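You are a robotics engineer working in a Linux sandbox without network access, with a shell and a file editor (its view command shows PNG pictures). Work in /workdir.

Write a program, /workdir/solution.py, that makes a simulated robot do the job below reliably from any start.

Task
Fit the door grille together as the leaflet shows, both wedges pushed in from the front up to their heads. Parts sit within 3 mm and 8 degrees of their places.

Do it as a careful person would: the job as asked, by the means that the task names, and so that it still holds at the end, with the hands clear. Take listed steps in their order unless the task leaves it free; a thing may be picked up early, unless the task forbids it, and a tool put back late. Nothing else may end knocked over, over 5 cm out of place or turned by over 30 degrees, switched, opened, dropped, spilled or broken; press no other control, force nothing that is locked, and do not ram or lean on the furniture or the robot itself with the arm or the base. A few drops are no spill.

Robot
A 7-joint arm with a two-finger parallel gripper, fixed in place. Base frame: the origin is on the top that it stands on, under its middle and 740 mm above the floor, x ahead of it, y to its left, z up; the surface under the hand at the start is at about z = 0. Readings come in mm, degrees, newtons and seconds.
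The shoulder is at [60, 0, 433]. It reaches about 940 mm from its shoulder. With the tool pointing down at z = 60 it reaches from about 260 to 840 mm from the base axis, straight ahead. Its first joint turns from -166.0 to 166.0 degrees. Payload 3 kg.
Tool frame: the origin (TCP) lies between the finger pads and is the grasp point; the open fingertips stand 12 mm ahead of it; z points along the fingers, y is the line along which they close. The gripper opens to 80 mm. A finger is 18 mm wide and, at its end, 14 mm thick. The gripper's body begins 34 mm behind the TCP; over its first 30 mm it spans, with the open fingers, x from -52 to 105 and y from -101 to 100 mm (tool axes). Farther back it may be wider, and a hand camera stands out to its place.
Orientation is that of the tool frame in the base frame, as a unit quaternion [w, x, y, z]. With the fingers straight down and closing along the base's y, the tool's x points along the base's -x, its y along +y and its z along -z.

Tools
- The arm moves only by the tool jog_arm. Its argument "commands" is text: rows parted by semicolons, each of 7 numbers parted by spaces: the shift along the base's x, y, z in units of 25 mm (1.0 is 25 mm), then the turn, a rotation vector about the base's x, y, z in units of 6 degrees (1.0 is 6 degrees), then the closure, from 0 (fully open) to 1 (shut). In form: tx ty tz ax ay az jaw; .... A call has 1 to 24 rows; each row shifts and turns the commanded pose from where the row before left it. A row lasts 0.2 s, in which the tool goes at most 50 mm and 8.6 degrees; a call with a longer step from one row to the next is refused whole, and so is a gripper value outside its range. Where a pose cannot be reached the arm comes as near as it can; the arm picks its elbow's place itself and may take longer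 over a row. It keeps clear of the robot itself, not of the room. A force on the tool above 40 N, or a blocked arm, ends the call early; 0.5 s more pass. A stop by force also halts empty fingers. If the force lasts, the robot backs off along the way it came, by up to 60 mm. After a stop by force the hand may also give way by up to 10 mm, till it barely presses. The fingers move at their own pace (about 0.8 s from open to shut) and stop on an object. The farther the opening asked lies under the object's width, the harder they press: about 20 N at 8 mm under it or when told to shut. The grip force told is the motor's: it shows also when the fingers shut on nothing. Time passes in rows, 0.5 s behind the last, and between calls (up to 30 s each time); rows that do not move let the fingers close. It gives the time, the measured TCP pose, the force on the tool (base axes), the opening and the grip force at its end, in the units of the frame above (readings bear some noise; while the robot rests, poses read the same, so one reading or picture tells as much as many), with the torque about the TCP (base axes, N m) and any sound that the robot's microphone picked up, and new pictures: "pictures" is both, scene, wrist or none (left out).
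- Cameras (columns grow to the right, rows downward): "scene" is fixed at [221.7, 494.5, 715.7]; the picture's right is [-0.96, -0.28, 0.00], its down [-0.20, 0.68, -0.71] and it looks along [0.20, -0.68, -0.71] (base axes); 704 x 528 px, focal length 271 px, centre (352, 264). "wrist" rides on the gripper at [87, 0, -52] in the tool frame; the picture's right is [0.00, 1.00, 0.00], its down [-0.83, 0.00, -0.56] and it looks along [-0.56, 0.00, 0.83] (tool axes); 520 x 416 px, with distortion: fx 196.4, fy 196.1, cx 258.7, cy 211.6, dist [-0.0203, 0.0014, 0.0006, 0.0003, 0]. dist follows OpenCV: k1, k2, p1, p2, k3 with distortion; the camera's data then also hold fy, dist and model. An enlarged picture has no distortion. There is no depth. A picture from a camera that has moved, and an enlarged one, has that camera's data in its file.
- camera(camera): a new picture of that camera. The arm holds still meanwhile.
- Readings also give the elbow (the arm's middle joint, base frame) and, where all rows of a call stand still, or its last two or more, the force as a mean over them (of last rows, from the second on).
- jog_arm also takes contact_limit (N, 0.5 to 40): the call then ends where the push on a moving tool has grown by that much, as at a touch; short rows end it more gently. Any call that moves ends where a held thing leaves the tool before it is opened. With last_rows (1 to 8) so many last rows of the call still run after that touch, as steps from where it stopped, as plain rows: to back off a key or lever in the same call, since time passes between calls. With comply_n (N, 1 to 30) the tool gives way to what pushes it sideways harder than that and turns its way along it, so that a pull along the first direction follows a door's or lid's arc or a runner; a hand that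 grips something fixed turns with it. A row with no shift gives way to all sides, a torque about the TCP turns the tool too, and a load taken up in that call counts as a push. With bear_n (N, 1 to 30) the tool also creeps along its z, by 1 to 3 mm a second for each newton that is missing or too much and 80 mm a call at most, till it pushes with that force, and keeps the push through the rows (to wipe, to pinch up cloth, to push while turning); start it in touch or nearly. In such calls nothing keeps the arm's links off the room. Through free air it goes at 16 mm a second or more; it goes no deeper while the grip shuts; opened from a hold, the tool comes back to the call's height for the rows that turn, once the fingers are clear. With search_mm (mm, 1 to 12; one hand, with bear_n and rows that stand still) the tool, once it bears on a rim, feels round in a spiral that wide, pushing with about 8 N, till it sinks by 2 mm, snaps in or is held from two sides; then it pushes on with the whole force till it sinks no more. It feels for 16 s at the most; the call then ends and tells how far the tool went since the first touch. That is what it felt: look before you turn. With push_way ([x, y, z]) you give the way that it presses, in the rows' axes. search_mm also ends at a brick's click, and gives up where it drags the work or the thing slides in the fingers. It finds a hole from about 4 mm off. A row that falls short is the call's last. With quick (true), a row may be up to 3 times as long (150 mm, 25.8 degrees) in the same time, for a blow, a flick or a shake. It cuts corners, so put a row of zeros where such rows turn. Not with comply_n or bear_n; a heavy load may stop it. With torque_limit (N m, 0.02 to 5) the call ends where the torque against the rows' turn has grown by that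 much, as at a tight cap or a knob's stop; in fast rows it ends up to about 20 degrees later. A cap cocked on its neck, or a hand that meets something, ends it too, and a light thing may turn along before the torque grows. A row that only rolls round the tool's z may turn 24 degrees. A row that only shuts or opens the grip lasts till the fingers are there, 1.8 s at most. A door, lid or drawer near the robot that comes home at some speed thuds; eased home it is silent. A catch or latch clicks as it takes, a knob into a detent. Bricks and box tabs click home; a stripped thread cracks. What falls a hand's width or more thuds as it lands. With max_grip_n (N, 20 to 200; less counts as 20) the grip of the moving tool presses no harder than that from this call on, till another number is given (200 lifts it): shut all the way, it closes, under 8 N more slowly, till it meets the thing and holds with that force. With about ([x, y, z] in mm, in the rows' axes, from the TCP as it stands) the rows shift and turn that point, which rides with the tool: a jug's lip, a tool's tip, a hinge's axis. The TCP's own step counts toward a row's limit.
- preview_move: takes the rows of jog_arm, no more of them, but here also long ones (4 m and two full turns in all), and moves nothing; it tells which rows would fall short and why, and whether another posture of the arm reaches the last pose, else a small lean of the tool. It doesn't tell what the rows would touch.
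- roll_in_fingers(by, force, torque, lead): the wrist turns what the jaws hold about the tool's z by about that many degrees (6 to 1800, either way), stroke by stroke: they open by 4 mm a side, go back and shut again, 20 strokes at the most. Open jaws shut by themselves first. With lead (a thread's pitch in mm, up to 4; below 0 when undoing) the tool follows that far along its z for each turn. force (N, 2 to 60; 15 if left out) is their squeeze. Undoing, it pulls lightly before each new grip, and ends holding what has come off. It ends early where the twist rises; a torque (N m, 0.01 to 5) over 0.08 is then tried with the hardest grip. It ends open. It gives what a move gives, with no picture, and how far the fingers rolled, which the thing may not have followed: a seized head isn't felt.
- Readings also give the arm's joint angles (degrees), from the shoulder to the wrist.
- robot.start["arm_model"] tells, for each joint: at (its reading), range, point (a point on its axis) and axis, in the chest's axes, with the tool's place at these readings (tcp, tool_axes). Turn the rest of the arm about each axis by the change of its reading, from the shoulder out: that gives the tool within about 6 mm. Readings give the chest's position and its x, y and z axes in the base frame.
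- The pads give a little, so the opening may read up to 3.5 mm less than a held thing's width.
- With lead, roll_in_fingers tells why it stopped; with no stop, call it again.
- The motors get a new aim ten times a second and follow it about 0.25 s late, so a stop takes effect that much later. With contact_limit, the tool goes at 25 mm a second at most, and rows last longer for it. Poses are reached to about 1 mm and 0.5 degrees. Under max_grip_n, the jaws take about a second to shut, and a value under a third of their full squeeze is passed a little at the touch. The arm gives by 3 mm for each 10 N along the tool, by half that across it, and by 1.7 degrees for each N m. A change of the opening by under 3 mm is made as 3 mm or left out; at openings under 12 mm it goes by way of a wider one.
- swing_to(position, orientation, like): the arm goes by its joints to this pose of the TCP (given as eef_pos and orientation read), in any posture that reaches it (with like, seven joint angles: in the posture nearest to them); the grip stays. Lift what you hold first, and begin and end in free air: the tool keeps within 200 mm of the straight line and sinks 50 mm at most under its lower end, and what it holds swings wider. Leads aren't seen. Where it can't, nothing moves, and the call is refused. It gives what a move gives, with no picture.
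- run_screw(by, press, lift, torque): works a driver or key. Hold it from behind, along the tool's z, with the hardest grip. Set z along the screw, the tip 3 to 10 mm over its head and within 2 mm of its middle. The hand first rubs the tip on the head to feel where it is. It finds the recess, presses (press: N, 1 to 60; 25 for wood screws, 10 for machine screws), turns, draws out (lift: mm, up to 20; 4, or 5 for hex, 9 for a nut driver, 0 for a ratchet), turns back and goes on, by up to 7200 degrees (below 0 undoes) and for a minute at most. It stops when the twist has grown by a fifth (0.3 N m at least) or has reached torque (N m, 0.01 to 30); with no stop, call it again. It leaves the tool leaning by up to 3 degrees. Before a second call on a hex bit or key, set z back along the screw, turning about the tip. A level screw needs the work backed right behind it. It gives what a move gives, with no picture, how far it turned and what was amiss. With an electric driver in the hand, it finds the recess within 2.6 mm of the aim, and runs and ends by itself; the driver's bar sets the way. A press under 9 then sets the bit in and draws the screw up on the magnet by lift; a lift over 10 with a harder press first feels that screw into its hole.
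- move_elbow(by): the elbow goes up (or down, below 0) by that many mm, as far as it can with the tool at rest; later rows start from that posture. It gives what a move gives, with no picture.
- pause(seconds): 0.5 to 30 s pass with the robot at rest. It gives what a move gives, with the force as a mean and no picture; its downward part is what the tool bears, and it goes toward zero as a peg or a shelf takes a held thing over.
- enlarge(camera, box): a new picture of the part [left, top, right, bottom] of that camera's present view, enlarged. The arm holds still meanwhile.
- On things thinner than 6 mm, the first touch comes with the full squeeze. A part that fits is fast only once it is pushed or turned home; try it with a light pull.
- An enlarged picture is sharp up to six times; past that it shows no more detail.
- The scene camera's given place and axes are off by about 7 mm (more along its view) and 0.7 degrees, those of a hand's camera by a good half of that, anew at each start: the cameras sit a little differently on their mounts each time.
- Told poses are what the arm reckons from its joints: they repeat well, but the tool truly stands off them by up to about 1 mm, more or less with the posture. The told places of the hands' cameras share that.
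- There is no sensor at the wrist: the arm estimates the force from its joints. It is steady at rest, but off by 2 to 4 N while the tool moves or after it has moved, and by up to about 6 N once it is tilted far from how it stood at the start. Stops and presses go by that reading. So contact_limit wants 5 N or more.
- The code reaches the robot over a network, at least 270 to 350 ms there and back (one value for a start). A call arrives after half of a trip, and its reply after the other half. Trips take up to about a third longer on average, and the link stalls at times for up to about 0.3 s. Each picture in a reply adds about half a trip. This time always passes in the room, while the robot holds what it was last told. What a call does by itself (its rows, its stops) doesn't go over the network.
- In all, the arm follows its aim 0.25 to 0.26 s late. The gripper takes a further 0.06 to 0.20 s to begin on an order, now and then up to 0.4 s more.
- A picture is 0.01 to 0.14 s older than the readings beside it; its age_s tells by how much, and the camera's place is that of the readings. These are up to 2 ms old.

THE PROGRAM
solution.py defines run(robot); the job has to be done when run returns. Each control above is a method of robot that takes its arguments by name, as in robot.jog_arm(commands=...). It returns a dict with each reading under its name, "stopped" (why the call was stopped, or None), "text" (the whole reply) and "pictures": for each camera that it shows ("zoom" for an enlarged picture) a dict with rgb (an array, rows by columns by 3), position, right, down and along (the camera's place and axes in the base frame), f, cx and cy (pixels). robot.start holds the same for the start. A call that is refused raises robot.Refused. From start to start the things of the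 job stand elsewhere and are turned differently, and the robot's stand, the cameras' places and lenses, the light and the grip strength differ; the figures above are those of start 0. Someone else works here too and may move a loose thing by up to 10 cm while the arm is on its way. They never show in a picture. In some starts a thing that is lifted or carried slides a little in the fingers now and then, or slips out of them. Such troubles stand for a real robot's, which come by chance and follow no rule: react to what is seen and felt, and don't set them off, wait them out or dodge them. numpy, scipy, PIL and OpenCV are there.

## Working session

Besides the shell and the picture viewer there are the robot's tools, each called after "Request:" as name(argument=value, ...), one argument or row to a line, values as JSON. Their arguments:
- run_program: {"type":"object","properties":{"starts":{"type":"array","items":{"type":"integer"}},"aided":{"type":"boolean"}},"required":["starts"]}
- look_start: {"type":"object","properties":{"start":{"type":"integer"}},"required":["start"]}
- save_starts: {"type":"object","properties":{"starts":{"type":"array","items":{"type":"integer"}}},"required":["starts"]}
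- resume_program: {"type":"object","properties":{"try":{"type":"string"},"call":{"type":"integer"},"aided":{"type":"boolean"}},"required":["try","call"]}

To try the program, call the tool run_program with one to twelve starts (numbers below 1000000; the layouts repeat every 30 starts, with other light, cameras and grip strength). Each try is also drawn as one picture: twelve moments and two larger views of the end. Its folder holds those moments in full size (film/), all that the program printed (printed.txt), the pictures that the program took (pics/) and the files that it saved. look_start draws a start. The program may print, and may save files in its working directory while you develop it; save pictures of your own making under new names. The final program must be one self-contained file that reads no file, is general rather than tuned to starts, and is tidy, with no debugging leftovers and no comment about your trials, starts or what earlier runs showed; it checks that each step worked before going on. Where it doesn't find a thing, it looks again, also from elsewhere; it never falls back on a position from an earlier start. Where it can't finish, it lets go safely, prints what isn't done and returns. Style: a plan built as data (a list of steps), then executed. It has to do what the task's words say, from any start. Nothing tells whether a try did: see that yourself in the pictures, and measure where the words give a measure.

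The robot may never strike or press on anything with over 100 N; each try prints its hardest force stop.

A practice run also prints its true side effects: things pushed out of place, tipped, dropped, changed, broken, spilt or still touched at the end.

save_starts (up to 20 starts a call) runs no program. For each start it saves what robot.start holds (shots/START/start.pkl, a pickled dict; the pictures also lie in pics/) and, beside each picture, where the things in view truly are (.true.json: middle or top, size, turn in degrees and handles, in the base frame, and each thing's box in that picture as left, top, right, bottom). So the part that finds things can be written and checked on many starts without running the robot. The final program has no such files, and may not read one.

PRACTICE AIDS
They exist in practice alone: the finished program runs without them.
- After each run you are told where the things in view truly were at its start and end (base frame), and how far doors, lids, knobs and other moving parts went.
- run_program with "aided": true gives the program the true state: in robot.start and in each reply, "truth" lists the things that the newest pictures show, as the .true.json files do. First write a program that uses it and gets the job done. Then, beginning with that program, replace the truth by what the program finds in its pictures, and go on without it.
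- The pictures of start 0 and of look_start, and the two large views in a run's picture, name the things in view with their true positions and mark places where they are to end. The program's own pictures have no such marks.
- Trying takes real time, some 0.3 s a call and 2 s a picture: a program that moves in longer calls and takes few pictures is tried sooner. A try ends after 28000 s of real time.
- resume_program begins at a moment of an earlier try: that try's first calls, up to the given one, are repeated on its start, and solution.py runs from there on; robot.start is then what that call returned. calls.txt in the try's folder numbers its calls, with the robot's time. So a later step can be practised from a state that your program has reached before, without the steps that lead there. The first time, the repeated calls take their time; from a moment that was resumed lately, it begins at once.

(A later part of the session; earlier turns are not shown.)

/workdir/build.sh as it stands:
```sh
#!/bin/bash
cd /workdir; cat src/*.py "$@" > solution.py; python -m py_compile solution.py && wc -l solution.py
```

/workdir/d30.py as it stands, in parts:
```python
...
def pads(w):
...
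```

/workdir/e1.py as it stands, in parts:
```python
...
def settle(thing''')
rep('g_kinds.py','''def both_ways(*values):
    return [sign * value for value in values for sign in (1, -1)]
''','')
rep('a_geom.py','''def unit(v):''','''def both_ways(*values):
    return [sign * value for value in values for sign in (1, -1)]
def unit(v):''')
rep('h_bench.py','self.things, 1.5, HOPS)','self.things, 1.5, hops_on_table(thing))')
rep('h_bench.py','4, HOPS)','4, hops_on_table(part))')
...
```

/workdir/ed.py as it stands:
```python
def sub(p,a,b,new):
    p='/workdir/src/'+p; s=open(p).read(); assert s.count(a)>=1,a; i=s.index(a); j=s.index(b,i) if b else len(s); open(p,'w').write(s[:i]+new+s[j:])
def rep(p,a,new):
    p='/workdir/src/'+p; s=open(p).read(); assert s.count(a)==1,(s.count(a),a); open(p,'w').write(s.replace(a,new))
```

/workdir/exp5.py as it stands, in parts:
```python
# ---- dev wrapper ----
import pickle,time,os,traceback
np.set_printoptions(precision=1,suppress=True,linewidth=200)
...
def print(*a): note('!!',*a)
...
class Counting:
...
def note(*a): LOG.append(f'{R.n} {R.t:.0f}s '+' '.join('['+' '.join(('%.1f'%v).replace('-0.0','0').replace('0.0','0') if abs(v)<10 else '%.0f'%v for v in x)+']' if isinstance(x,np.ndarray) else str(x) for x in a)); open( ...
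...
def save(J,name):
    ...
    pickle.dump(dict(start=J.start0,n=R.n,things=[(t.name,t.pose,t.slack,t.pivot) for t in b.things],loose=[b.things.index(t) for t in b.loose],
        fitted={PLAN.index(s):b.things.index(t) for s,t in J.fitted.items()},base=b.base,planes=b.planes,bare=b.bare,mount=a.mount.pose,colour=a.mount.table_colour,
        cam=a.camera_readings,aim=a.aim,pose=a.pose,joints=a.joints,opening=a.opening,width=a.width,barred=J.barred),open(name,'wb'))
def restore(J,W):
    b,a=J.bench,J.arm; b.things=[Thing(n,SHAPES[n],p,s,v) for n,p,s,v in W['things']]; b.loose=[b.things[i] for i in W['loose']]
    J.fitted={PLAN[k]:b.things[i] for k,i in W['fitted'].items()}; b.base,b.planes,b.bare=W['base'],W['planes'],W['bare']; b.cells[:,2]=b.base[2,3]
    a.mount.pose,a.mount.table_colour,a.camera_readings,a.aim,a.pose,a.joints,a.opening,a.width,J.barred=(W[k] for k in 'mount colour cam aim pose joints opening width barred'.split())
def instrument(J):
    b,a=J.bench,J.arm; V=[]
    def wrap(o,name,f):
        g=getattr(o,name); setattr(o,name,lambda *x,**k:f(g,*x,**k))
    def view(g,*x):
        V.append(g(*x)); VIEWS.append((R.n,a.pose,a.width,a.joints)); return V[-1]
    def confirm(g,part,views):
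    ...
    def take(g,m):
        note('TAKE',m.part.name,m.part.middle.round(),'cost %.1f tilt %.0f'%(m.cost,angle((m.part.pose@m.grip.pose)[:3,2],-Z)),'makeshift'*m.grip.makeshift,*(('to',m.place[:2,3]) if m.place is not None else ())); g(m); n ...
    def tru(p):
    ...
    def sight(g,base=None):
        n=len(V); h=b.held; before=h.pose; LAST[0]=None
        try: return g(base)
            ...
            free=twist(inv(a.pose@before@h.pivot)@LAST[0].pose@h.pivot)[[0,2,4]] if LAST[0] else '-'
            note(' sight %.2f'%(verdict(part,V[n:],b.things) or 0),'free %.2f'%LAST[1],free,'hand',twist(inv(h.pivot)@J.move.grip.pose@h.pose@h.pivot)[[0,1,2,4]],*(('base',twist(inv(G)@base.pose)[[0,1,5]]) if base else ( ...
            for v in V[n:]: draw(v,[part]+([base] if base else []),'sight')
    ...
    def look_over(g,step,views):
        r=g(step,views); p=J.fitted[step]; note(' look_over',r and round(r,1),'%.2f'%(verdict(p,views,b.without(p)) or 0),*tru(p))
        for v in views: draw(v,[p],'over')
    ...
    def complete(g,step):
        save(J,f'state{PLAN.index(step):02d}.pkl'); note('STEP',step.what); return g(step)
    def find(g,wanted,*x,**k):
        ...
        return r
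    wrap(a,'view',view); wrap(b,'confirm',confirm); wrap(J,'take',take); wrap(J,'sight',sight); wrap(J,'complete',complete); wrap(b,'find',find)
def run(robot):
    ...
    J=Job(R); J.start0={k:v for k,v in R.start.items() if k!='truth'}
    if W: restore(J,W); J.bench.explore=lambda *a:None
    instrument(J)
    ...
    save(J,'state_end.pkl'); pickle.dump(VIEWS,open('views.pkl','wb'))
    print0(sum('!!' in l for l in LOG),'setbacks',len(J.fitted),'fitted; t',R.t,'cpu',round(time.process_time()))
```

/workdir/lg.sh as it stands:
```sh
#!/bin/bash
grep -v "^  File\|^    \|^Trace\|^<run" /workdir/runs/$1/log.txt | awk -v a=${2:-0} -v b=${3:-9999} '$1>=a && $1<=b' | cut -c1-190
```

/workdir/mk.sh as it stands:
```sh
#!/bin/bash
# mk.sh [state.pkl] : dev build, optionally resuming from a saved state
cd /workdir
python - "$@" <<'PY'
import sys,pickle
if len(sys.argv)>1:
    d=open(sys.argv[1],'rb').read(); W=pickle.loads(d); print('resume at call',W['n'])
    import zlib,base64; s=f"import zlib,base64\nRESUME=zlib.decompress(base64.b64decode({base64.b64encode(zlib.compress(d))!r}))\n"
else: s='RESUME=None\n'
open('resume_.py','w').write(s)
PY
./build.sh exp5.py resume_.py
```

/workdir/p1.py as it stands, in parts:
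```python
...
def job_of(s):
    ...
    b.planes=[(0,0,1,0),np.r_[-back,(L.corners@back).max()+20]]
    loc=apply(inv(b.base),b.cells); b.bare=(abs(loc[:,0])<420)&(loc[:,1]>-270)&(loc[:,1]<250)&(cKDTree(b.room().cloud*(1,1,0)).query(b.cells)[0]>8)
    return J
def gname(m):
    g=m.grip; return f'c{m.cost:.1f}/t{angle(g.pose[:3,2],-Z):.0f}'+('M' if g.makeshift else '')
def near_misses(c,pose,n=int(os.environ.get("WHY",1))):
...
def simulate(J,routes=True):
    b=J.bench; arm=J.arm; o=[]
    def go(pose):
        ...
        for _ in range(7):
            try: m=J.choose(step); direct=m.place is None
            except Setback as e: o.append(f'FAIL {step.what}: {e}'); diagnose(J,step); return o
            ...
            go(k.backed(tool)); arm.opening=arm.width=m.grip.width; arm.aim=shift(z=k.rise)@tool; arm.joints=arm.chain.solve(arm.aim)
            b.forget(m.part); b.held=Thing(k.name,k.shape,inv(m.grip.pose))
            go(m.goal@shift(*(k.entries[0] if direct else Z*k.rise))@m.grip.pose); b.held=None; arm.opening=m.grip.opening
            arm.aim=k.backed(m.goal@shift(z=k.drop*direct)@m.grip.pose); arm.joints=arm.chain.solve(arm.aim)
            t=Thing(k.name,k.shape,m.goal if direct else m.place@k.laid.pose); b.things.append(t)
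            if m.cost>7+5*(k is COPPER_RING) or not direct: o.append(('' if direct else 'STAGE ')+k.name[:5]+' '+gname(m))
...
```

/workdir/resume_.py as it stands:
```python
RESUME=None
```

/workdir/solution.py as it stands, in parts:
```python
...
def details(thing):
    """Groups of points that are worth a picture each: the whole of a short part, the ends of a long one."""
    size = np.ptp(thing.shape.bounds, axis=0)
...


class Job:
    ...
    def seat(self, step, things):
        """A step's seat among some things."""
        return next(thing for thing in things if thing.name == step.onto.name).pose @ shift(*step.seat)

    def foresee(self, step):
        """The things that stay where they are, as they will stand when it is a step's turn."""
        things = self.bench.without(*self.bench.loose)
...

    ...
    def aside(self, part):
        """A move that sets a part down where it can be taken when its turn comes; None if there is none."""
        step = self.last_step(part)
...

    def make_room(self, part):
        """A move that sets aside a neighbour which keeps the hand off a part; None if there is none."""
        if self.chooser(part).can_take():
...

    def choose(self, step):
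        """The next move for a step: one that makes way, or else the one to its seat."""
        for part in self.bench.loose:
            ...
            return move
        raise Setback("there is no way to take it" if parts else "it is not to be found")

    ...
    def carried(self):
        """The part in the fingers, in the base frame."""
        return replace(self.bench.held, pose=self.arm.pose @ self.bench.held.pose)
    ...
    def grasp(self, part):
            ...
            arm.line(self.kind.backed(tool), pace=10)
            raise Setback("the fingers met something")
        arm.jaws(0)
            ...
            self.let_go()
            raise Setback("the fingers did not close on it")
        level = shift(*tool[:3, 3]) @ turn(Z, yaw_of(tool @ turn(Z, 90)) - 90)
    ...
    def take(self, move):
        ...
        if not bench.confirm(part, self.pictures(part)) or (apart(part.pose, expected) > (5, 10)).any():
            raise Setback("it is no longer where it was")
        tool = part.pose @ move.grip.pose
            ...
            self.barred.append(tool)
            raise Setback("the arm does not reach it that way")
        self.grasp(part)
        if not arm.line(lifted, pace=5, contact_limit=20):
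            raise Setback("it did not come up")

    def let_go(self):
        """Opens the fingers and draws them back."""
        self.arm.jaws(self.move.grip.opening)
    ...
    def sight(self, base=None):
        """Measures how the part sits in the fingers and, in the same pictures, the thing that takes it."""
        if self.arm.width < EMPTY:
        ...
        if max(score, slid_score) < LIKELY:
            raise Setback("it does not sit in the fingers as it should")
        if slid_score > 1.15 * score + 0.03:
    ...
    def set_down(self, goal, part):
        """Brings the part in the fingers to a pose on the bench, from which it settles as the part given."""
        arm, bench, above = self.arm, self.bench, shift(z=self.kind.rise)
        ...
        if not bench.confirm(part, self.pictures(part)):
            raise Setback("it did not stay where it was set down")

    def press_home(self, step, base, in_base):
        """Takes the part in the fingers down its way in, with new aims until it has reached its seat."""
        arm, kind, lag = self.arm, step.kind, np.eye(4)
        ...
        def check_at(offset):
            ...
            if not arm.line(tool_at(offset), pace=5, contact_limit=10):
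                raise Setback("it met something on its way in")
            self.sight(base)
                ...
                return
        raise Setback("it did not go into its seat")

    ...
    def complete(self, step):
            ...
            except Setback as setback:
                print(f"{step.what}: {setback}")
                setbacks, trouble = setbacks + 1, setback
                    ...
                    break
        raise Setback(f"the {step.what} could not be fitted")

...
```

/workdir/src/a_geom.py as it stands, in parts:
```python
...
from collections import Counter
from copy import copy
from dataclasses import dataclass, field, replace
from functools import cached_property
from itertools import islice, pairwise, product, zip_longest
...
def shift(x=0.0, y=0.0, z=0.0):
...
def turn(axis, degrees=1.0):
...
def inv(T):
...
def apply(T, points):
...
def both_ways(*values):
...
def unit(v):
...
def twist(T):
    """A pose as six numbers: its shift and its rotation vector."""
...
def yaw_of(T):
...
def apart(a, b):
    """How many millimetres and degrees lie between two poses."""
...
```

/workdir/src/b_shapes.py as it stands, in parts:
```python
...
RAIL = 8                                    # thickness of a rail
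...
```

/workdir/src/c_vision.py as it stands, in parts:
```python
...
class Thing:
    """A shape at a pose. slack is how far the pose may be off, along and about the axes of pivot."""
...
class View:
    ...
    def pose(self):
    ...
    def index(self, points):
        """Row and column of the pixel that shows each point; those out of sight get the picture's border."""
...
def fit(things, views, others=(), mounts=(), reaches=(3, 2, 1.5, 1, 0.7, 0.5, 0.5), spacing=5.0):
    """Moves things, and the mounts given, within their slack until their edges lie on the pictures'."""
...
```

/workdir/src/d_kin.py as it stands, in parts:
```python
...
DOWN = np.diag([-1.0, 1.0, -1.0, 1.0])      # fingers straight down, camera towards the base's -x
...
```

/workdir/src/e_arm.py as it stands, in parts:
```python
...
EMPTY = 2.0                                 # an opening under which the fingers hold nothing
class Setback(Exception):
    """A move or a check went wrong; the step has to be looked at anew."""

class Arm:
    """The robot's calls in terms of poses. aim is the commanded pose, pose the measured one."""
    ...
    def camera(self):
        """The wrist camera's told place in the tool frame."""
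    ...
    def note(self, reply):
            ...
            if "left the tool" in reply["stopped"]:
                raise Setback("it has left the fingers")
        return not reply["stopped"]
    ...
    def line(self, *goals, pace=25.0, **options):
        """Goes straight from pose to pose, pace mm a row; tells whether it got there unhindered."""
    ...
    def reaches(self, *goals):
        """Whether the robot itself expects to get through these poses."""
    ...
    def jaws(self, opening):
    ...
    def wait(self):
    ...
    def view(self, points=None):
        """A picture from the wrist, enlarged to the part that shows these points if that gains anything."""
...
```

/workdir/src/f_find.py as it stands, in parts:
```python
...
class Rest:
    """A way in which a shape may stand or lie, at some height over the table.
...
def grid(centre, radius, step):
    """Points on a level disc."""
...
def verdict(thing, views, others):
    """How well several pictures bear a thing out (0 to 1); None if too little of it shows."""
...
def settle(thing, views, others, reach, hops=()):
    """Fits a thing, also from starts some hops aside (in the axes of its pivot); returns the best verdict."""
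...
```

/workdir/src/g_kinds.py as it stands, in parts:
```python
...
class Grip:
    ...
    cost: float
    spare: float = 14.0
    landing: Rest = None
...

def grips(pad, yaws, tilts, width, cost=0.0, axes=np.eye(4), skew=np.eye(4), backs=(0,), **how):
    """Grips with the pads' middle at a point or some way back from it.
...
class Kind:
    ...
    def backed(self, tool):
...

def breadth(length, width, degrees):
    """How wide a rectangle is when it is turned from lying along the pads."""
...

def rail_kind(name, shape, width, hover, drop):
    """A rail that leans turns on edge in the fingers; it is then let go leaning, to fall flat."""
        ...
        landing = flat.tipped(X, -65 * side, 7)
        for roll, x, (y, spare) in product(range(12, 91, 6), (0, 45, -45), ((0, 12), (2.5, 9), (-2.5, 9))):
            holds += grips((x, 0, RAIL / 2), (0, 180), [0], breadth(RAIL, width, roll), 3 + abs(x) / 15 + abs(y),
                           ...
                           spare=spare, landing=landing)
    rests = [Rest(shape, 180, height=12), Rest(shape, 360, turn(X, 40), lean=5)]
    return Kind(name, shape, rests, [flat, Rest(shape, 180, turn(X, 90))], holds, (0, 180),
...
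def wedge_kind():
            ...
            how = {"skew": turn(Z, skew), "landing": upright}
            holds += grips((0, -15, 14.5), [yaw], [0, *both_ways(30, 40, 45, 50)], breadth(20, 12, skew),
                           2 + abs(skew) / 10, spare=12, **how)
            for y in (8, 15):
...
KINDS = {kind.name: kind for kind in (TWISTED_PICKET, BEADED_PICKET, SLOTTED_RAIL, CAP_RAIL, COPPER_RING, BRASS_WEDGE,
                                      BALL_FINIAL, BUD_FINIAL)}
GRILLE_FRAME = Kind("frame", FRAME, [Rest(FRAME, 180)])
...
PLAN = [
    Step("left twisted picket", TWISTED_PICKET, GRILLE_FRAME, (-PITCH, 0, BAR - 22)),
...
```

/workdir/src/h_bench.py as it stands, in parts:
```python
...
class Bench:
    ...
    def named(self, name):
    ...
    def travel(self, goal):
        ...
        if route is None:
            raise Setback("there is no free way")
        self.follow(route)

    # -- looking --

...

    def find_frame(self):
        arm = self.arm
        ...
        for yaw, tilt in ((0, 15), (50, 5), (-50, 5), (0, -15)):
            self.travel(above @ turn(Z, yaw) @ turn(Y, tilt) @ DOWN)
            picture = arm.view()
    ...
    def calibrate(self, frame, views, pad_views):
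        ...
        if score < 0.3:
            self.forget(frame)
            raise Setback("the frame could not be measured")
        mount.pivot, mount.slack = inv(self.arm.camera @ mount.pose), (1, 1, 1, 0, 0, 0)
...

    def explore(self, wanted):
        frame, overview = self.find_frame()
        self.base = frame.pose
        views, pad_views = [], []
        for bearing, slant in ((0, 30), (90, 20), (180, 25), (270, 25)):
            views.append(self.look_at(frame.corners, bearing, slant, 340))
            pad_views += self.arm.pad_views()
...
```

```bash
cd /workdir; cat > e2.py <<'E'
from ed import *
sub('g_kinds.py','    spare: float = 14.0','def grips','''    spare: float = 14.0         # room between the open fingers and the part, both sides together
    gape: float = 0.0           # more of it, to come over a part that lies askew
    landing: Rest = None

    @property
    def parting(self):
        return self.width + self.spare

    @property
    def opening(self):
        return self.parting + self.gape


''')
sub('g_kinds.py','def breadth','def rail_kind','''def gape(length, width, degrees):
    """How much wider a rectangle gets when it is turned from lying along the pads."""
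    return length * abs(math.sin(math.radians(degrees))) + width * (math.cos(math.radians(degrees)) - 1)


''')
sub('g_kinds.py','        for roll, x, (y, spare)','    rests = [Rest(shape, 180, height=12)','''        for skew, x, (y, spare) in product(range(0, 79, 6), (0, 45, -45), ((0, 12), (2.5, 9), (-2.5, 9))):
            holds += grips((x, 0, RAIL / 2), (0, 180), [0], RAIL, 3 + abs(x) / 15 + abs(y), turn(X, 90 * side),
                           turn(X, -skew * side) @ shift(z=y), (1,), spare=spare, gape=gape(width, RAIL, skew),
                           landing=landing)
''')
rep('g_kinds.py','''both_ways(30, 40, 45, 50)], breadth(20, 12, skew),
                           2 + abs(skew) / 10, spare=12, **how)''','''both_ways(30, 40, 45, 50)], 12, 2 + abs(skew) / 10,
                           spare=12, gape=gape(20, 12, skew), **how)''')
rep('e_arm.py','''class Arm:''','''class Slip(Setback):
    def __init__(self):
        super().__init__("it has left the fingers")


class Arm:''')
rep('e_arm.py','raise Setback("it has left the fingers")','raise Slip()')
rep('h_bench.py','''    def explore(self, wanted):
        frame, overview = self.find_frame()
        self.base = frame.pose
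        views, pad_views = [], []
        for bearing, slant in ((0, 30), (90, 20), (180, 25), (270, 25)):
            views.append(self.look_at(frame.corners, bearing, slant, 340))''','''    def explore(self, wanted, aside):
        """Finds everything on the bench. All looks at the frame are taken some degrees aside."""
        frame, overview = self.find_frame(aside)
        self.base = frame.pose
        views, pad_views = [], []
        for bearing, slant in ((0, 30), (90, 20), (180, 25), (270, 25)):
            views.append(self.look_at(frame.corners, bearing + aside, slant, 340))''')
rep('h_bench.py','def find_frame(self):','def find_frame(self, aside):')
rep('h_bench.py','above @ turn(Z, yaw) @','above @ turn(Z, yaw + aside) @')
rep('h_bench.py','''            self.forget(frame)
            raise''','''            raise''')
E
python e2.py; cat > src/j_job.py <<'E'


# ---------------------------------------------------------------------------
# The job
# ---------------------------------------------------------------------------

TRIES = 8                                   # setbacks that a step may have
MOVES = 20                                  # moves that a step may take
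NUDGES = ((0, 0), (0, 0), *both_ways(*np.array([(1.5, 0), (0, 1.5), (3, 0), (4.5, 0)])))   # along and across the view
SEATED = 3.0                                # millimetres within which a part counts as in its seat
AS_TAKEN = (0.2, 0.1, 0.02, 0.1, 0.15, 0.1)     # slack of a part in the fingers: along the pads, across them and up
SLIDING = (0.7, 0.1, 0.7, 0.1, 1, 0.1)
HOPS_IN_HAND = [shift(*way) for way in both_ways(3 * X, 3 * Z, 8 * Z)] + [turn(Y, a) for a in both_ways(8)]
SIDES = ((90, 55), (60, 45), (120, 45), (270, 35))  # bearings and slants from which the grille is looked over


def details(thing):
    """Groups of points that are worth a picture each: the whole of a short part, the ends of a long one."""
    size = np.ptp(thing.shape.bounds, axis=0)
    cube = np.array(list(product((-1, 1), repeat=3)))
    if size.max() < 100:
        return [apply(thing.pose, thing.shape.middle + cube * (size / 2 + 14))]
    end = (size == size.max()) * (size / 2 - 12)
    return [apply(thing.pose, thing.shape.middle + sign * end + cube * 30) for sign in (1, -1)]


def half_in(part, seat):
    """Whether a loose part is on its way into a seat."""
    return np.linalg.norm(part.middle - apply(seat, part.shape.middle)) < 30


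class Job:
    def __init__(self, robot):
        self.arm = Arm(robot)
        self.bench = Bench(self.arm)
        self.fitted = {}                    # the part that each step has put in its seat
        self.barred = []                    # tool poses that have turned out to be of no use
        self.move = None                    # the move under way

    def to_do(self):
        return [step for step in PLAN if step not in self.fitted]

    def seat(self, step, things):
        """A step's seat among some things."""
        return next(thing for thing in things if thing.name == step.onto.name).pose @ shift(*step.seat)

    def foresee(self, step):
        """The things that stay where they are, as they will stand when it is a step's turn."""
        things = self.bench.without(*self.bench.loose)
        for earlier in self.to_do()[:self.to_do().index(step)]:
            things.append(Thing(earlier.kind.name, earlier.kind.shape, self.seat(earlier, things)))
        return things

    # -- choosing --

    def chooser(self, part, things=None):
        return Chooser(self.bench, self.bench.things if things is None else things, part, self.barred)

    def last_step(self, part):
        return [step for step in self.to_do() if step.kind.name == part.name][-1]

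    def aside(self, part):
        """A move that sets a part down where it can be taken when its turn comes; None if there is none."""
        step = self.last_step(part)
        things = self.foresee(step)
        later, seat = self.chooser(part, [*things, *self.bench.loose]), self.seat(step, things)
        return self.chooser(part).to_spot(cache(lambda rest: self.bench.spots(part, rest)),
                                          lambda pose: move.cost if (move := later.to_seat(pose, seat)) else math.inf)

    def make_room(self, part):
        """A move that sets aside a neighbour which keeps the hand off a part; None if there is none."""
        if self.chooser(part).can_take():
            return None
        near = [other for other in self.bench.loose if other is not part and KINDS[other.name].laid
                and np.linalg.norm(other.cloud - part.middle, axis=1).min() < 160]
        near.sort(key=lambda other: np.linalg.norm(other.middle - part.middle))
        for group in (*([other] for other in near), near):
            if self.chooser(part, self.bench.without(*group)).can_take():
                if move := next(filter(None, map(self.aside, group)), None):
                    return move
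        return None

    def choose(self, step):
        """The next move for a step: one that makes way, or else the one to its seat."""
        for part in self.bench.loose:
            later = self.last_step(part)
            if later.kind is not step.kind and not self.chooser(part, self.foresee(later)).can_take():
                if move := self.aside(part) or self.make_room(part):
                    return move
        seat = self.seat(step, self.bench.things)
        parts = [part for part in self.bench.loose if part.name == step.kind.name]
        parts = [part for part in parts if half_in(part, seat)] or parts
        if move := (cheapest(self.chooser(part).to_seat(part.pose, seat) for part in parts)
                    or cheapest(map(self.aside, parts)) or cheapest(map(self.make_room, parts))):
            return move
        self.barred.clear()
        for part in parts:
            self.bench.confirm(part, [self.bench.look_at(part.corners, bearing, 35, 280) for bearing in (45, 135)])
        raise Setback("there is no way to take it" if parts else "it is not to be found")

    # -- taking and leaving --

    @property
    def kind(self):
        return KINDS[self.move.part.name]

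    @property
    def carried(self):
        """The part in the fingers, in the base frame."""
        return replace(self.bench.held, pose=self.arm.pose @ self.bench.held.pose)

    def pictures(self, thing):
        return [self.arm.view(points) for points in details(thing)]

    def approach(self, tool, start):
        """Goes to where the way to a tool pose starts; that pose is barred if the arm doesn't get there."""
        route = self.bench.route(start)
        if route is None:
            self.barred.append(tool)
            raise Setback("there is no free way")
        self.bench.follow(route)

    def grasp(self, part):
        """Comes in along the fingers and closes them on a part. They may touch down a little early."""
        arm, grip, short = self.arm, self.move.grip, 0.0
        tool = part.pose @ grip.pose
        if not arm.line(self.kind.backed(tool @ arm.lag), tool @ arm.lag, pace=5, contact_limit=10):
            short = max(1 - (inv(tool) @ arm.pose)[2, 3], 1)
            if short > 3.5:
                self.barred.append(tool)
                arm.line(self.kind.backed(tool), pace=10)
                raise Setback("the fingers met something")
            arm.line(tool @ shift(z=-short))
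        arm.jaws(0)
        if not (EMPTY if grip.landing else grip.width - 4) < arm.width < grip.width + grip.gape + 2.5:
            self.barred.append(tool)
            self.let_go(grip.opening)
            raise Setback("the fingers did not close on it")
        self.bench.forget(part)
        self.bench.held = Thing(part.name, part.shape, shift(z=short) @ inv(grip.settled), AS_TAKEN,
                                grip.settled @ inv(tool) @ shift(*tool[:3, 3]) @ turn(Z, yaw_of(tool @ turn(Z, 90)) - 90))

    def take(self, move):
        arm, bench, part, self.move = self.arm, self.bench, move.part, move
        arm.jaws(min(arm.opening, move.grip.opening))
        tool = part.pose @ move.grip.pose
        self.approach(tool, self.kind.backed(tool))
        arm.jaws(move.grip.opening)
        expected = part.pose
        if not bench.confirm(part, self.pictures(part)) or (apart(part.pose, expected) > (5, 10)).any():
            raise Setback("it is no longer where it was")
        tool = part.pose @ move.grip.pose
        way_out = [shift(z=self.kind.rise) @ tool]
        if move.laid is None and half_in(part, move.goal):
            way_out = [move.goal @ shift(*self.kind.entries[-1]) @ move.grip.pose]
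        if not arm.reaches(self.kind.backed(tool), tool, *way_out):
            self.barred.append(tool)
            raise Setback("the arm does not reach it that way")
        self.grasp(part)
        if not arm.line(*way_out, pace=5, contact_limit=20):
            raise Setback("it did not come up")

    def let_go(self, opening):
        """Opens the fingers and draws them back."""
        self.bench.held = None
        self.arm.jaws(opening)
        self.arm.line(self.kind.backed(self.arm.aim), pace=10)

    def sight(self, base=None):
        """Measures how the part sits in the fingers and, in the same pictures, the thing that takes it."""
        if self.arm.width < EMPTY:
            raise Slip()
        views, bases = self.pictures(self.carried), [base] if base else []
        part, slid = self.carried, replace(self.carried, slack=SLIDING)
        others = [thing for thing in self.bench.things if base is None or thing.name != base.name]
        if verdict(part, views, [*others, *bases]) is None:
            fit(bases, views, [*others, part], reaches=(2, 1.5, 1, 0.7, 0.5, 0.5))
            return
        fit([part, *bases], views, others)
        score = verdict(part, views, [*others, *bases]) or 0.0
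        slid_score = settle(slid, views, [*others, *bases], 3, HOPS_IN_HAND)
        if max(score, slid_score) < LIKELY:
            raise Setback("it does not sit in the fingers as it should")
        if slid_score > 1.15 * score + 0.03:
            part = slid
        self.bench.held.pose = inv(self.arm.pose) @ part.pose

    def set_down(self, goal, part, blind):
        """Brings the part in the fingers to a pose on the bench, from which it settles as the part given."""
        arm, bench, above = self.arm, self.bench, shift(z=self.kind.rise)
        self.approach(goal @ self.move.grip.settled, above @ goal @ inv(bench.held.pose))
        if not blind:
            self.sight()
        tool = goal @ inv(bench.held.pose) @ arm.lag
        arm.line(above @ tool, shift(z=-2) @ tool, pace=2, contact_limit=8)
        self.let_go(self.move.grip.parting)
        bench.add_loose(part)
        if not bench.confirm(part, self.pictures(part)):
            raise Setback("it did not stay where it was set down")

    def lay_down(self):
        """Lowers whatever is in the fingers onto free table, fingers down, and lets go."""
        arm, bench = self.arm, self.bench
        hang = np.linalg.norm(bench.held.corners, axis=1).max()
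        for _, place in bench.spots(self.carried, self.kind.fallen[0])[:60]:
            route = bench.route(place @ shift(z=hang + 20) @ DOWN)
            if route is not None:
                bench.follow(route)
                arm.line(place @ shift(z=20) @ DOWN, pace=5, contact_limit=8)
                self.let_go(arm.width + 14)
                return
        raise Setback("there is no place to lay it down")

    def unload(self):
        """Frees the hand: puts the part back where it was taken, or else down on the table."""
        self.arm.wait()
        if self.arm.width < EMPTY:
            self.bench.held = None
        if self.bench.held and not self.move.grip.landing and not half_in(self.move.part, self.move.goal):
            with suppress(Setback):
                self.set_down(self.move.part.pose, self.move.part, False)
            self.arm.wait()
        if self.bench.held and self.arm.width >= EMPTY:
            self.lay_down()
        self.bench.held = None

    # -- fitting --

    def press_home(self, kind, base, in_base):
        """Takes the part in the fingers down its way in, with new aims until it has reached its seat."""
        arm, lag, out = self.arm, np.eye(4), unit(kind.entries[-1])

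        def tool_at(offset):
            return base.pose @ in_base @ shift(*offset) @ inv(self.bench.held.pose) @ lag

        def check_at(offset):
            nonlocal lag
            if not arm.line(tool_at(offset), pace=5, contact_limit=10):
                raise Setback("it met something on its way in")
            self.sight(base)
            lag = arm.lag

        for offset in kind.entries[:-1]:
            check_at(offset)
            arm.line(tool_at(offset))
        end = Z * kind.drop if kind.drop else -4 * out
        for along, across in NUDGES:
            check_at(kind.entries[-1])
            sideways = unit(np.cross(out, (self.bench.held.pose[:3, :3].T @ arm.camera[:3, 2])))
            aside = along * np.cross(sideways, out) + across * sideways
            arm.line(tool_at(kind.entries[-1] + aside), tool_at(end + aside), pace=2, contact_limit=kind.push)
            if arm.width < EMPTY:
                raise Slip()
            if abs(twist(inv(base.pose @ in_base @ shift(z=kind.drop)) @ self.carried.pose)[:3] @ out) < SEATED:
                return
        arm.line(tool_at(kind.entries[-1]), pace=5, contact_limit=20)
        raise Setback("it did not go into its seat")

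    def insert(self, step):
        """Brings the part in the fingers to its seat. One that slips out on its way in may still have got there."""
        bench, goal = self.bench, self.move.goal
        base = replace(bench.named(step.onto.name)[0], slack=(1.5, 1.5, 0.03, 0.02, 0.02, 0.3), pivot=np.eye(4))
        in_base = inv(base.pose) @ goal
        self.approach(goal @ shift(z=step.kind.drop) @ self.move.grip.pose,
                      goal @ shift(*step.kind.entries[0]) @ inv(bench.held.pose))
        with suppress(Slip):
            self.press_home(step.kind, base, in_base)
        self.let_go(self.move.grip.parting)
        self.fitted[step] = Thing(step.kind.name, step.kind.shape, goal)
        bench.things.append(self.fitted[step])
        correction = base.pose @ in_base @ inv(goal)
        for thing in (*bench.named(GRILLE_FRAME.name), *self.fitted.values()):
            thing.pose = correction @ thing.pose

    # -- checking --

    def look_over(self, step, views):
        """A fitted part as these pictures show it, in its seat or part way out; None if they don't show it."""
        part, out = self.fitted[step], unit(step.kind.entries[-1])
        slack = (*(0.2 + 2 * np.abs(out)), 0.05, 0.05, 0.05)
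        trials = [replace(part, pose=part.pose @ shift(*k * out), slack=slack) for k in (0, 5, 10, 16, 24)]
        scores = [settle(trial, views, self.bench.without(part), 2) for trial in trials]
        best = np.argmax(np.multiply(scores, (1.3, 1, 1, 1, 1)))
        return trials[best] if scores[best] > SURE else None

    def inspect(self, step, views):
        """Makes sure that a part is in its seat, looking from other sides where there is doubt.

        One that is not counts as loose again."""
        part, sightings = self.fitted[step], []
        for side in (None, *SIDES):
            seen = self.look_over(step, [self.bench.look_at(part.corners, *side, 280)] if side else views)
            if seen and twist(inv(part.pose) @ seen.pose)[:3] @ unit(step.kind.entries[-1]) < SEATED:
                return
            sightings += [seen] * bool(seen)
            if len(sightings) > 1:
                break
        self.bench.forget(self.fitted.pop(step))
        if sightings:
            self.bench.add_loose(sightings[-1])
        raise Setback(f"the {step.what} is not in its seat")

    def review(self):
        """Looks over all that has been fitted."""
        corners = np.concatenate([part.corners for part in self.fitted.values()])
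        views = [self.bench.look_at(corners, *side, 260) for side in SIDES[1:3]]
        for step in list(self.fitted):
            self.inspect(step, views)

    # -- the steps --

    def explore(self):
        """Gets to know the bench, from other sides if it fails."""
        for aside in (0, 35, -35):
            self.bench = Bench(self.arm)
            try:
                self.bench.explore([step.kind for step in PLAN], aside)
                return
            except Setback as setback:
                print(f"looking round: {setback}")
        raise Setback("the bench could not be made out")

    def advance(self, step):
        """Makes one move towards a step's end, and checks it."""
        near, wanted = self.arm.pose[:3, 3] if self.move else self.bench.base[:3, 3], self.to_do()
        if self.bench.held:
            self.unload()
        self.bench.restock([later.kind for later in wanted], near)
        move = self.choose(step)
        self.take(move)
        if move.laid:
            self.set_down(move.goal, move.laid, bool(move.grip.landing))
        else:
            self.insert(step)
            self.inspect(step, self.pictures(self.fitted[step]))
            if step.review:
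                self.review()

    def carry_out(self):
        """Works through the plan in its order; a part found out of its seat comes up again."""
        moves, setbacks = Counter(), Counter()
        while steps := self.to_do():
            step = steps[0]
            if moves[step] >= MOVES or setbacks[step] >= TRIES:
                raise Setback(f"the {step.what} could not be fitted")
            moves[step] += 1
            try:
                self.advance(step)
            except Setback as setback:
                print(f"{step.what}: {setback}")
                setbacks[step] += 1

    def withdraw(self):
        """Leaves the hand empty, high over the table and clear of the grille."""
        with suppress(Setback):
            if self.bench.held:
                self.unload()
        with suppress(Setback):
            self.bench.look_at(grid(self.bench.base[:3, 3], 480, 60), 90, 30, 520)

    def run(self):
        try:
            self.explore()
            self.carry_out()
        except (Setback, self.arm.robot.Refused) as reason:
            print(f"Stopped: {reason}")
        self.withdraw()
        left = [step.what for step in self.to_do()]
        print(f"Not fitted: {', '.join(left)}." if left else "The grille is together.")


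def run(robot):
    Job(robot).run()
E
python - <<'E'
from ed import *
rep('a_geom.py','from copy import copy','from contextlib import suppress\nfrom copy import copy')
rep('a_geom.py','import cached_property','import cache, cached_property')
E
```

```text
(no output)
```

```bash
cd /workdir; python - <<'E'
from ed import *
rep('j_job.py','''            if self.bench.held:
                self.unload()
        with suppress(Setback):
            self.bench.look_at(grid(self.bench.base[:3, 3], 480, 60), 90, 30, 520)
''','''            if self.bench.held:
                self.unload()
        with suppress(Setback):
            self.bench.get_clear()
''')
rep('j_job.py','''"""Leaves the hand empty, high over the table and clear of the grille."""''','''"""Leaves the hand empty and in free air."""''')
rep('h_bench.py','''    # -- looking --''','''    def get_clear(self):
        ways = self.climbs(self.room(), self.room([*self.things, self.body]), self.arm.aim, self.arm.joints)
        for way, _ in islice(ways, 1):
            self.glide(way[1:])

    # -- looking --''')
s=open('exp5.py').read()
s=s.replace("planes=b.planes,bare=b.bare,","planes=b.planes,bare=b.bare,votes=b.votes,")
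s=s.replace("; b.cells[:,2]=b.base[2,3]","; b.votes=W['votes']")
s=s.replace("    b,a=J.bench,J.arm; V=[]\n","    b,a=J.bench,J.arm; V=[]; globals()['Bench']=lambda arm:(b.__init__(arm),b)[1]\n")
s=s.replace("V.append(g(*x)); VIEWS.append((R.n,a.pose,a.width,a.joints)); return V[-1]","v=g(*x); V.append(v); del V[:-2]; VIEWS.append((R.n,a.pose,a.width,a.joints)); return v")
s=s.replace("n=len(V); h=b.held","V.clear(); n=0; h=b.held")
s=s.replace("'makeshift'*m.grip.makeshift,*(('to',m.place[:2,3]) if m.place is not None else ()))","'makeshift'*bool(m.grip.landing),*(('to',m.goal[:2,3]) if m.laid else ()))")
s=s.replace("J.move.grip.pose@h.pose","J.move.grip.settled@h.pose")
s=s.replace("r=g(step,views); p=J.fitted[step]; note(' look_over',r and round(r,1),","r=g(step,views); p=J.fitted[step]; note(' look_over',step.what[:14],r and twist(inv(p.pose)@r.pose)[:3],")
s=s.replace('''        save(J,f'state{PLAN.index(step):02d}.pkl'); note('STEP',step.what); return g(step)''','''        if not b.held: save(J,f'state{R.n:03d}.pkl')
        note('STEP',step.what); return g(step)''').replace("wrap(J,'complete',complete)","wrap(J,'advance',complete)")
s=s.replace("J.bench.explore=lambda *a:None","J.explore=lambda *a:None")
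s=s.replace("'cpu',round(time.process_time()))","'cpu',round(time.process_time()),'MB',resource.getrusage(0).ru_maxrss//1024)").replace("import pickle,time,os,traceback","import pickle,time,os,traceback,resource")
s=s.replace("width=a.width,barred=J.barred)","width=a.width,barred=J.barred,truth=list(TRUTH))")
open('exp5.py','w').write(s)
s=open('p1.py').read()
s=s.replace("b.bare=(abs(loc[:,0])<420)&(loc[:,1]>-270)&(loc[:,1]<250)","b.bare=(abs(loc[...,0])<420)&(loc[...,1]>-270)&(loc[...,1]<250)").replace("g.makeshift","g.landing").replace("direct=m.place is None","direct=m.laid is None").replace("m.place@k.laid.pose","m.laid.pose")
s=s.replace("b.held=Thing(k.name,k.shape,inv(m.grip.pose))","b.held=Thing(k.name,k.shape,inv(m.grip.settled))").replace("Z*k.rise))@m.grip.pose); b.held=None; arm.opening=m.grip.opening","Z*0))@m.grip.settled if direct else shift(z=k.rise)@m.goal@m.grip.settled); b.held=None; arm.opening=m.grip.parting").replace("shift(z=k.drop*direct)@m.grip.pose","shift(z=k.drop*direct)@m.grip.settled")
s=s.replace("    b=J.bench; arm=J.arm; o=[]","    b=J.bench; arm=J.arm; o=[]; b.confirm=b.look_at=lambda *a:None")
open('p1.py','w').write(s)
E
export OMP_NUM_THREADS=1 OPENBLAS_NUM_THREADS=1; (python p1.py 0 2 4 6 8 10 12 14 16 18 > a.txt 2>&1 &) ; timeout 550 python p1.py 7 9 1 3 5 11 13 15 17 19 > b.txt 2>&1; cat a.txt b.txt | cut -c1-250
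```

```text
0 73s STAGE slott c7.1/t0; STAGE brass c14.1/t40M
2 120s STAGE slott c12.7/t42M; STAGE bud f c1.3/t12; STAGE brass c14.2/t50M
4 74s STAGE slott c7.7/t0; STAGE brass c11.8/t40M
6 76s STAGE slott c10.3/t42M; STAGE brass c10.4/t40M
8 153s STAGE slott c5.3/t0; STAGE brass c13.9/t50M; STAGE bud f c10.5/t56M
7 137s STAGE ball  c4.0/t22; STAGE slott c11.7/t42M; STAGE bud f c8.3/t45; STAGE ball  c11.5/t35M
9 70s STAGE slott c13.7/t30M
1 88s NOROUTE left twis-; STAGE slott c7.1/t0
3 77s STAGE slott c7.1/t0; bud f c9.7/t12
5 79s STAGE slott c5.5/t0; STAGE brass c9.8/t40M; STAGE brass c12.8/t45M
11 65s STAGE slott c7.1/t0; brass c14.9/t45; STAGE brass c13.7/t50M
```

```bash
cd /workdir; pkill -f p1.py; ./mk.sh
```

```text
1978 solution.py
```

Request:
run_program(
  starts=[7,2,5,8],
  aided=true,
)

```text
start 7: the program ran to its end; ended at 2309 s after 954 calls; force stops 0; side effects: none; picture: runs/026_start7/film.png
truly, at the start (base frame, mm): twisted picket middle [815.0, 10.0, 95.0], turned 180.0 degrees; ball finial middle [469.0, -10.0, 21.0], turned -39.0 degrees; beaded picket middle [705.0, 10.0, 95.0], turned -180.0 degrees; bud finial middle [274.0, 19.0, 22.0], turned -63.0 degrees; twisted picket middle [760.0, 10.0, 95.0], turned 180.0 degrees; ball finial middle [176.0, 7.0, 21.0], turned 178.0 degrees; copper ring middle [790.0, 170.0, 29.0], turned 180.0 degrees; copper ring middle [790.0, 110.0, 29.0], turned 180.0 degrees; copper ring middle [710.0, 170.0, 29.0], turned 180.0 degrees; copper ring middle [710.0, 110.0, 29.0], turned 180.0 degrees; slotted rail middle [414.0, 117.0, 11.0], turned -179.0 degrees; cap rail middle [470.0, 207.0, 16.0], turned 180.0 degrees; brass wedge middle [309.0, 203.0, 10.0], turned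 148.0 degrees; brass wedge middle [199.0, 196.0, 10.0], turned -174.0 degrees; leaflet middle [585.0, -186.0, 133.0], turned 175.0 degrees
truly, at the end (base frame, mm): twisted picket middle [420.0, 45.0, 99.0], turned 180.0 degrees; ball finial middle [521.0, 45.0, 190.0], turned -144.0 degrees; beaded picket middle [470.0, 45.0, 99.0], turned -179.0 degrees; bud finial middle [471.0, 45.0, 191.0], turned -63.0 degrees; twisted picket middle [520.0, 45.0, 99.0], turned -180.0 degrees; ball finial middle [420.0, 45.0, 190.0], turned 179.0 degrees; copper ring middle [395.0, 45.0, 137.0], turned -179.0 degrees; copper ring middle [544.0, 45.0, 137.0], turned -180.0 degrees; copper ring middle [495.0, 45.0, 137.0], turned -180.0 degrees; copper ring middle [445.0, 45.0, 137.0], turned -180.0 degrees; slotted rail middle [470.0, 45.0, 118.0], turned 180.0 degrees; cap rail middle [470.0, 44.0, 165.0], turned -180.0 degrees; brass wedge middle [572.0, 44.0, 179.0], turned -180.0 degrees; brass wedge middle [368.0, 44.0, 179.0], turned 180.0 degrees; leaflet middle [585.0, -186.0, 133.0], turned 175.0 degrees; chain middle [945.0, -240.0, 25.0], turned -171.0 degrees
12 setbacks 13 fitted; t 2308.6 cpu 401 MB 381

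start 2: the program ran to its end; ended at 441 s after 181 calls; force stops 0; side effects: none; picture: runs/026_start2/film.png
truly, at the start (base frame, mm): twisted picket middle [815.0, -190.0, 95.0], turned 180.0 degrees; ball finial middle [535.0, -258.0, 21.0], turned -45.0 degrees; beaded picket middle [705.0, -190.0, 95.0], turned -180.0 degrees; bud finial middle [286.0, -76.0, 22.0], turned -146.0 degrees; twisted picket middle [760.0, -190.0, 95.0], turned 180.0 degrees; ball finial middle [367.0, -284.0, 21.0], turned 134.0 degrees; copper ring middle [790.0, -30.0, 29.0], turned 180.0 degrees; copper ring middle [790.0, -90.0, 29.0], turned 180.0 degrees; copper ring middle [710.0, -30.0, 29.0], turned 180.0 degrees; copper ring middle [710.0, -90.0, 29.0], turned 180.0 degrees; slotted rail middle [483.0, -88.0, 11.0], turned 178.0 degrees; cap rail middle [470.0, 7.0, 16.0], turned 180.0 degrees; brass wedge middle [417.0, 69.0, 10.0], turned -42.0 degrees; brass wedge middle [208.0, -76.0, 10.0], turned 164.0 degrees; leaflet middle [539.0, -423.0, 133.0], turned -179.0 degrees; dust mask middle [-5.0, -440.0, 32.0], turned 171.0 degrees
truly, at the end (base frame, mm): twisted picket middle [420.0, -155.0, 99.0], turned -180.0 degrees; ball finial middle [535.0, -258.0, 21.0], turned -45.0 degrees; beaded picket middle [470.0, -155.0, 99.0], turned -179.0 degrees; bud finial middle [286.0, -76.0, 22.0], turned -146.0 degrees; twisted picket middle [520.0, -155.0, 99.0], turned 180.0 degrees; ball finial middle [367.0, -284.0, 21.0], turned 134.0 degrees; copper ring middle [790.0, -30.0, 29.0], turned 180.0 degrees; copper ring middle [790.0, -90.0, 29.0], turned 180.0 degrees; copper ring middle [710.0, -30.0, 29.0], turned 180.0 degrees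; copper ring middle [710.0, -90.0, 29.0], turned 180.0 degrees; slotted rail middle [170.0, -260.0, 12.0], turned 0.0 degrees; cap rail middle [470.0, 7.0, 16.0], turned 180.0 degrees; brass wedge middle [417.0, 69.0, 10.0], turned -42.0 degrees; brass wedge middle [208.0, -76.0, 10.0], turned 164.0 degrees; dust mask middle [-5.0, -440.0, 32.0], turned 171.0 degrees
10 setbacks 3 fitted; t 440.8 cpu 150 MB 313

start 5: the program ran to its end; ended at 890 s after 427 calls; force stops 0; side effects: none; picture: runs/026_start5/film.png
truly, at the start (base frame, mm): twisted picket middle [442.0, -711.0, 95.0], turned 135.0 degrees; ball finial middle [150.0, -516.0, 21.0], turned -57.0 degrees; beaded picket middle [364.0, -633.0, 95.0], turned 135.0 degrees; bud finial middle [52.0, -292.0, 22.0], turned 74.0 degrees; twisted picket middle [403.0, -672.0, 95.0], turned 135.0 degrees; ball finial middle [192.0, -117.0, 21.0], turned -92.0 degrees; copper ring middle [537.0, -580.0, 29.0], turned 135.0 degrees; copper ring middle [495.0, -622.0, 29.0], turned 135.0 degrees; copper ring middle [481.0, -523.0, 29.0], turned 135.0 degrees; copper ring middle [438.0, -566.0, 29.0], turned 135.0 degrees; slotted rail middle [303.0, -387.0, 16.0], turned 139.0 degrees; cap rail middle [337.0, -327.0, 16.0], turned 135.0 degrees; brass wedge middle [161.0, -191.0, 10.0], turned 109.0 degrees; brass wedge middle [172.0, -77.0, 10.0], turned 144.0 degrees
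truly, at the end (base frame, mm): twisted picket middle [187.0, -407.0, 99.0], turned 138.0 degrees; ball finial middle [150.0, -516.0, 21.0], turned -57.0 degrees; beaded picket middle [223.0, -442.0, 99.0], turned 136.0 degrees; bud finial middle [52.0, -292.0, 22.0], turned 74.0 degrees; twisted picket middle [258.0, -477.0, 99.0], turned 135.0 degrees; ball finial middle [192.0, -117.0, 21.0], turned -92.0 degrees; copper ring middle [206.0, -424.0, 137.0], turned 135.0 degrees; copper ring middle [241.0, -459.0, 137.0], turned 135.0 degrees; copper ring middle [277.0, -495.0, 137.0], turned 135.0 degrees; copper ring middle [171.0, -389.0, 137.0], turned 135.0 degrees; slotted rail middle [223.0, -442.0, 118.0], turned -45.0 degrees; cap rail middle [223.0, -442.0, 165.0], turned 135.0 degrees; brass wedge middle [295.0, -515.0, 179.0], turned 135.0 degrees; brass wedge middle [48.0, -333.0, 6.0], turned -50.0 degrees; leaflet middle [21.0, -646.0, 133.0], turned 133.0 degrees; dust mask middle [-315.0, -308.0, 32.0], turned 126.0 degrees
12 setbacks 10 fitted; t 889.6 cpu 209 MB 300

start 8: the program ran to its end; ended at 2844 s after 987 calls; force stops 1, the hardest at 40 N; side effects: none; picture: runs/026_start8/film.png
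truly, at the start (base frame, mm): twisted picket middle [711.0, 442.0, 95.0], turned -135.0 degrees; ball finial middle [248.0, 360.0, 21.0], turned 134.0 degrees; beaded picket middle [633.0, 364.0, 95.0], turned -135.0 degrees; bud finial middle [438.0, 286.0, 22.0], turned 90.0 degrees; twisted picket middle [672.0, 403.0, 95.0], turned -135.0 degrees; ball finial middle [161.0, 267.0, 21.0], turned 139.0 degrees; copper ring middle [580.0, 537.0, 29.0], turned -135.0 degrees; copper ring middle [622.0, 495.0, 29.0], turned -135.0 degrees; copper ring middle [523.0, 481.0, 29.0], turned -135.0 degrees; copper ring middle [566.0, 438.0, 29.0], turned -135.0 degrees; slotted rail middle [372.0, 294.0, 16.0], turned -135.0 degrees; cap rail middle [327.0, 337.0, 16.0], turned -135.0 degrees; brass wedge middle [236.0, 106.0, 10.0], turned -140.0 degrees; brass wedge middle [271.0, 152.0, 10.0], turned -119.0 degrees
truly, at the end (base frame, mm): twisted picket middle [407.0, 188.0, 99.0], turned -136.0 degrees; ball finial middle [479.0, 258.0, 190.0], turned 134.0 degrees; beaded picket middle [442.0, 222.0, 99.0], turned -135.0 degrees; bud finial middle [442.0, 222.0, 191.0], turned 105.0 degrees; twisted picket middle [478.0, 258.0, 99.0], turned -135.0 degrees; ball finial middle [408.0, 188.0, 190.0], turned 123.0 degrees; copper ring middle [461.0, 240.0, 137.0], turned -135.0 degrees; copper ring middle [425.0, 206.0, 137.0], turned -135.0 degrees; copper ring middle [496.0, 276.0, 137.0], turned -135.0 degrees; copper ring middle [389.0, 170.0, 137.0], turned -135.0 degrees; slotted rail middle [443.0, 223.0, 118.0], turned 45.0 degrees; cap rail middle [443.0, 223.0, 165.0], turned -135.0 degrees; brass wedge middle [371.0, 150.0, 179.0], turned -135.0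 degrees; brass wedge middle [515.0, 294.0, 179.0], turned -135.0 degrees; chain middle [979.0, 357.0, 25.0], turned -126.0 degrees
13 setbacks 13 fitted; t 2842.9 cpu 1153 MB 402
```

```bash
cd /workdir; for s in 2 5; do echo == $s; ./lg.sh 026_start$s | grep -v "sight\|STEP\|pressed\|changed by" | tail -n +1 | awk 'NR<=200' | grep -v "confirm.*True\|width\|look_over" | cut -c1-170; done
```

```text
== 2
29 59s REFUSED swing_to it found no way there; nothing moved
32 63s REFUSED swing_to it found no way there; nothing moved
51 136s TAKE slotted rail [482 -88 10] cost 11.0 tilt 0 makeshift to [170 -268]
71 204s TAKE twisted picket [760 -190 95] cost 0.8 tilt 0 
97 254s TAKE twisted picket [815 -190 95] cost 0.8 tilt 1 
119 297s TAKE beaded picket [706 -191 95] cost 0.9 tilt 0 
142 340s TAKE slotted rail [167 -278 4.0] cost 3.0 tilt 0 
148 352s  confirm slotted rail False 0.08 [0 0 0 0 0 0] TRUE [2.8 18 8.0] tilt 90/0
148 352s !! slotted rail: it is no longer where it was
150 357s  find ['slotte'] [('slotte', array([ 170., -260.,   12.]))]
150 357s TAKE slotted rail [170 -260 12] cost 7.6 tilt 0 makeshift to [170 -268]
154 370s !! slotted rail: it is no longer where it was
154 370s TAKE slotted rail [147 -260 12] cost 10.6 tilt 0 makeshift to [170 -268]
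157 378s !! slotted rail: it is no longer where it was
163 394s !! slotted rail: there is no way to take it
163 394s TAKE slotted rail [150 -260 12] cost 10.6 tilt 0 makeshift to [170 -268]
166 402s !! slotted rail: it is no longer where it was
172 417s !! slotted rail: there is no way to take it
172 417s TAKE slotted rail [149 -260 12] cost 10.6 tilt 0 makeshift to [170 -268]
175 426s !! slotted rail: it is no longer where it was
181 441s !! slotted rail: there is no way to take it
181 441s !! Stopped: the slotted rail could not be fitted
181 441s !! Not fitted: slotted rail, copper ring 1, copper ring 2, copper ring 3, copper ring 4, cap rail, left wedge, right wedge, left ball finial, right ball finial, 
== 5
40 83s TAKE slotted rail [303 -387 16] cost 5.4 tilt 0  to [-58 -322]
60 152s TAKE twisted picket [403 -672 95] cost 0.8 tilt 1 
86 204s TAKE twisted picket [442 -710 95] cost 1.3 tilt 10 
108 247s TAKE beaded picket [364 -633 95] cost 0.9 tilt 0 
130 287s TAKE slotted rail [-58 -322 4.0] cost 3.0 tilt 0 
158 338s TAKE copper ring [438 -566 29] cost 10.9 tilt 11 
202 411s !! copper ring 1: it did not go into its seat
213 439s TAKE copper ring [438 -566 29] cost 10.9 tilt 11 
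231 473s TAKE copper ring [537 -580 29] cost 9.3 tilt 0 
251 513s TAKE copper ring [494 -622 29] cost 9.3 tilt 0 
270 550s TAKE copper ring [480 -523 29] cost 10.8 tilt 6 
293 591s TAKE cap rail [336 -327 16] cost 0.0 tilt 0 
317 629s TAKE brass wedge [161 -192 10] cost 10.2 tilt 40 makeshift to [-38 -322]
327 654s   stop: row 6: the held thing left the tool; the commande [-0.1 -1.0 -1.3]
327 654s !! left wedge: it has left the fingers
330 660s  find ['brass '] [('brass ', array([ 158., -191.,    9.]))]
330 660s TAKE brass wedge [158 -191 9.0] cost 10.5 tilt 40 makeshift to [-38 -322]
346 696s TAKE brass wedge [-39 -322 9.0] cost 1.9 tilt 15 
367 731s TAKE brass wedge [172 -78 10] cost 12.8 tilt 45 makeshift to [-58 -322]
385 772s TAKE brass wedge [-59 -322 9.0] cost 2.3 tilt 0 
396 792s   stop: ing left the tool; the commanded pose is now the  [-0.7 -1.6 -0.6]
396 792s !! right wedge: it has left the fingers
399 797s  find ['brass '] [('brass ', array([  48., -333.,    6.]))]
403 810s !! right wedge: there is no way to take it
407 823s !! right wedge: there is no way to take it
411 837s !! right wedge: there is no way to take it
415 850s !! right wedge: there is no way to take it
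419 863s !! right wedge: there is no way to take it
423 876s !! right wedge: there is no way to take it
427 890s !! right wedge: there is no way to take it
427 890s !! Stopped: the right wedge could not be fitted
427 890s !! Not fitted: right wedge, left ball finial, right ball finial, bud finial.
```

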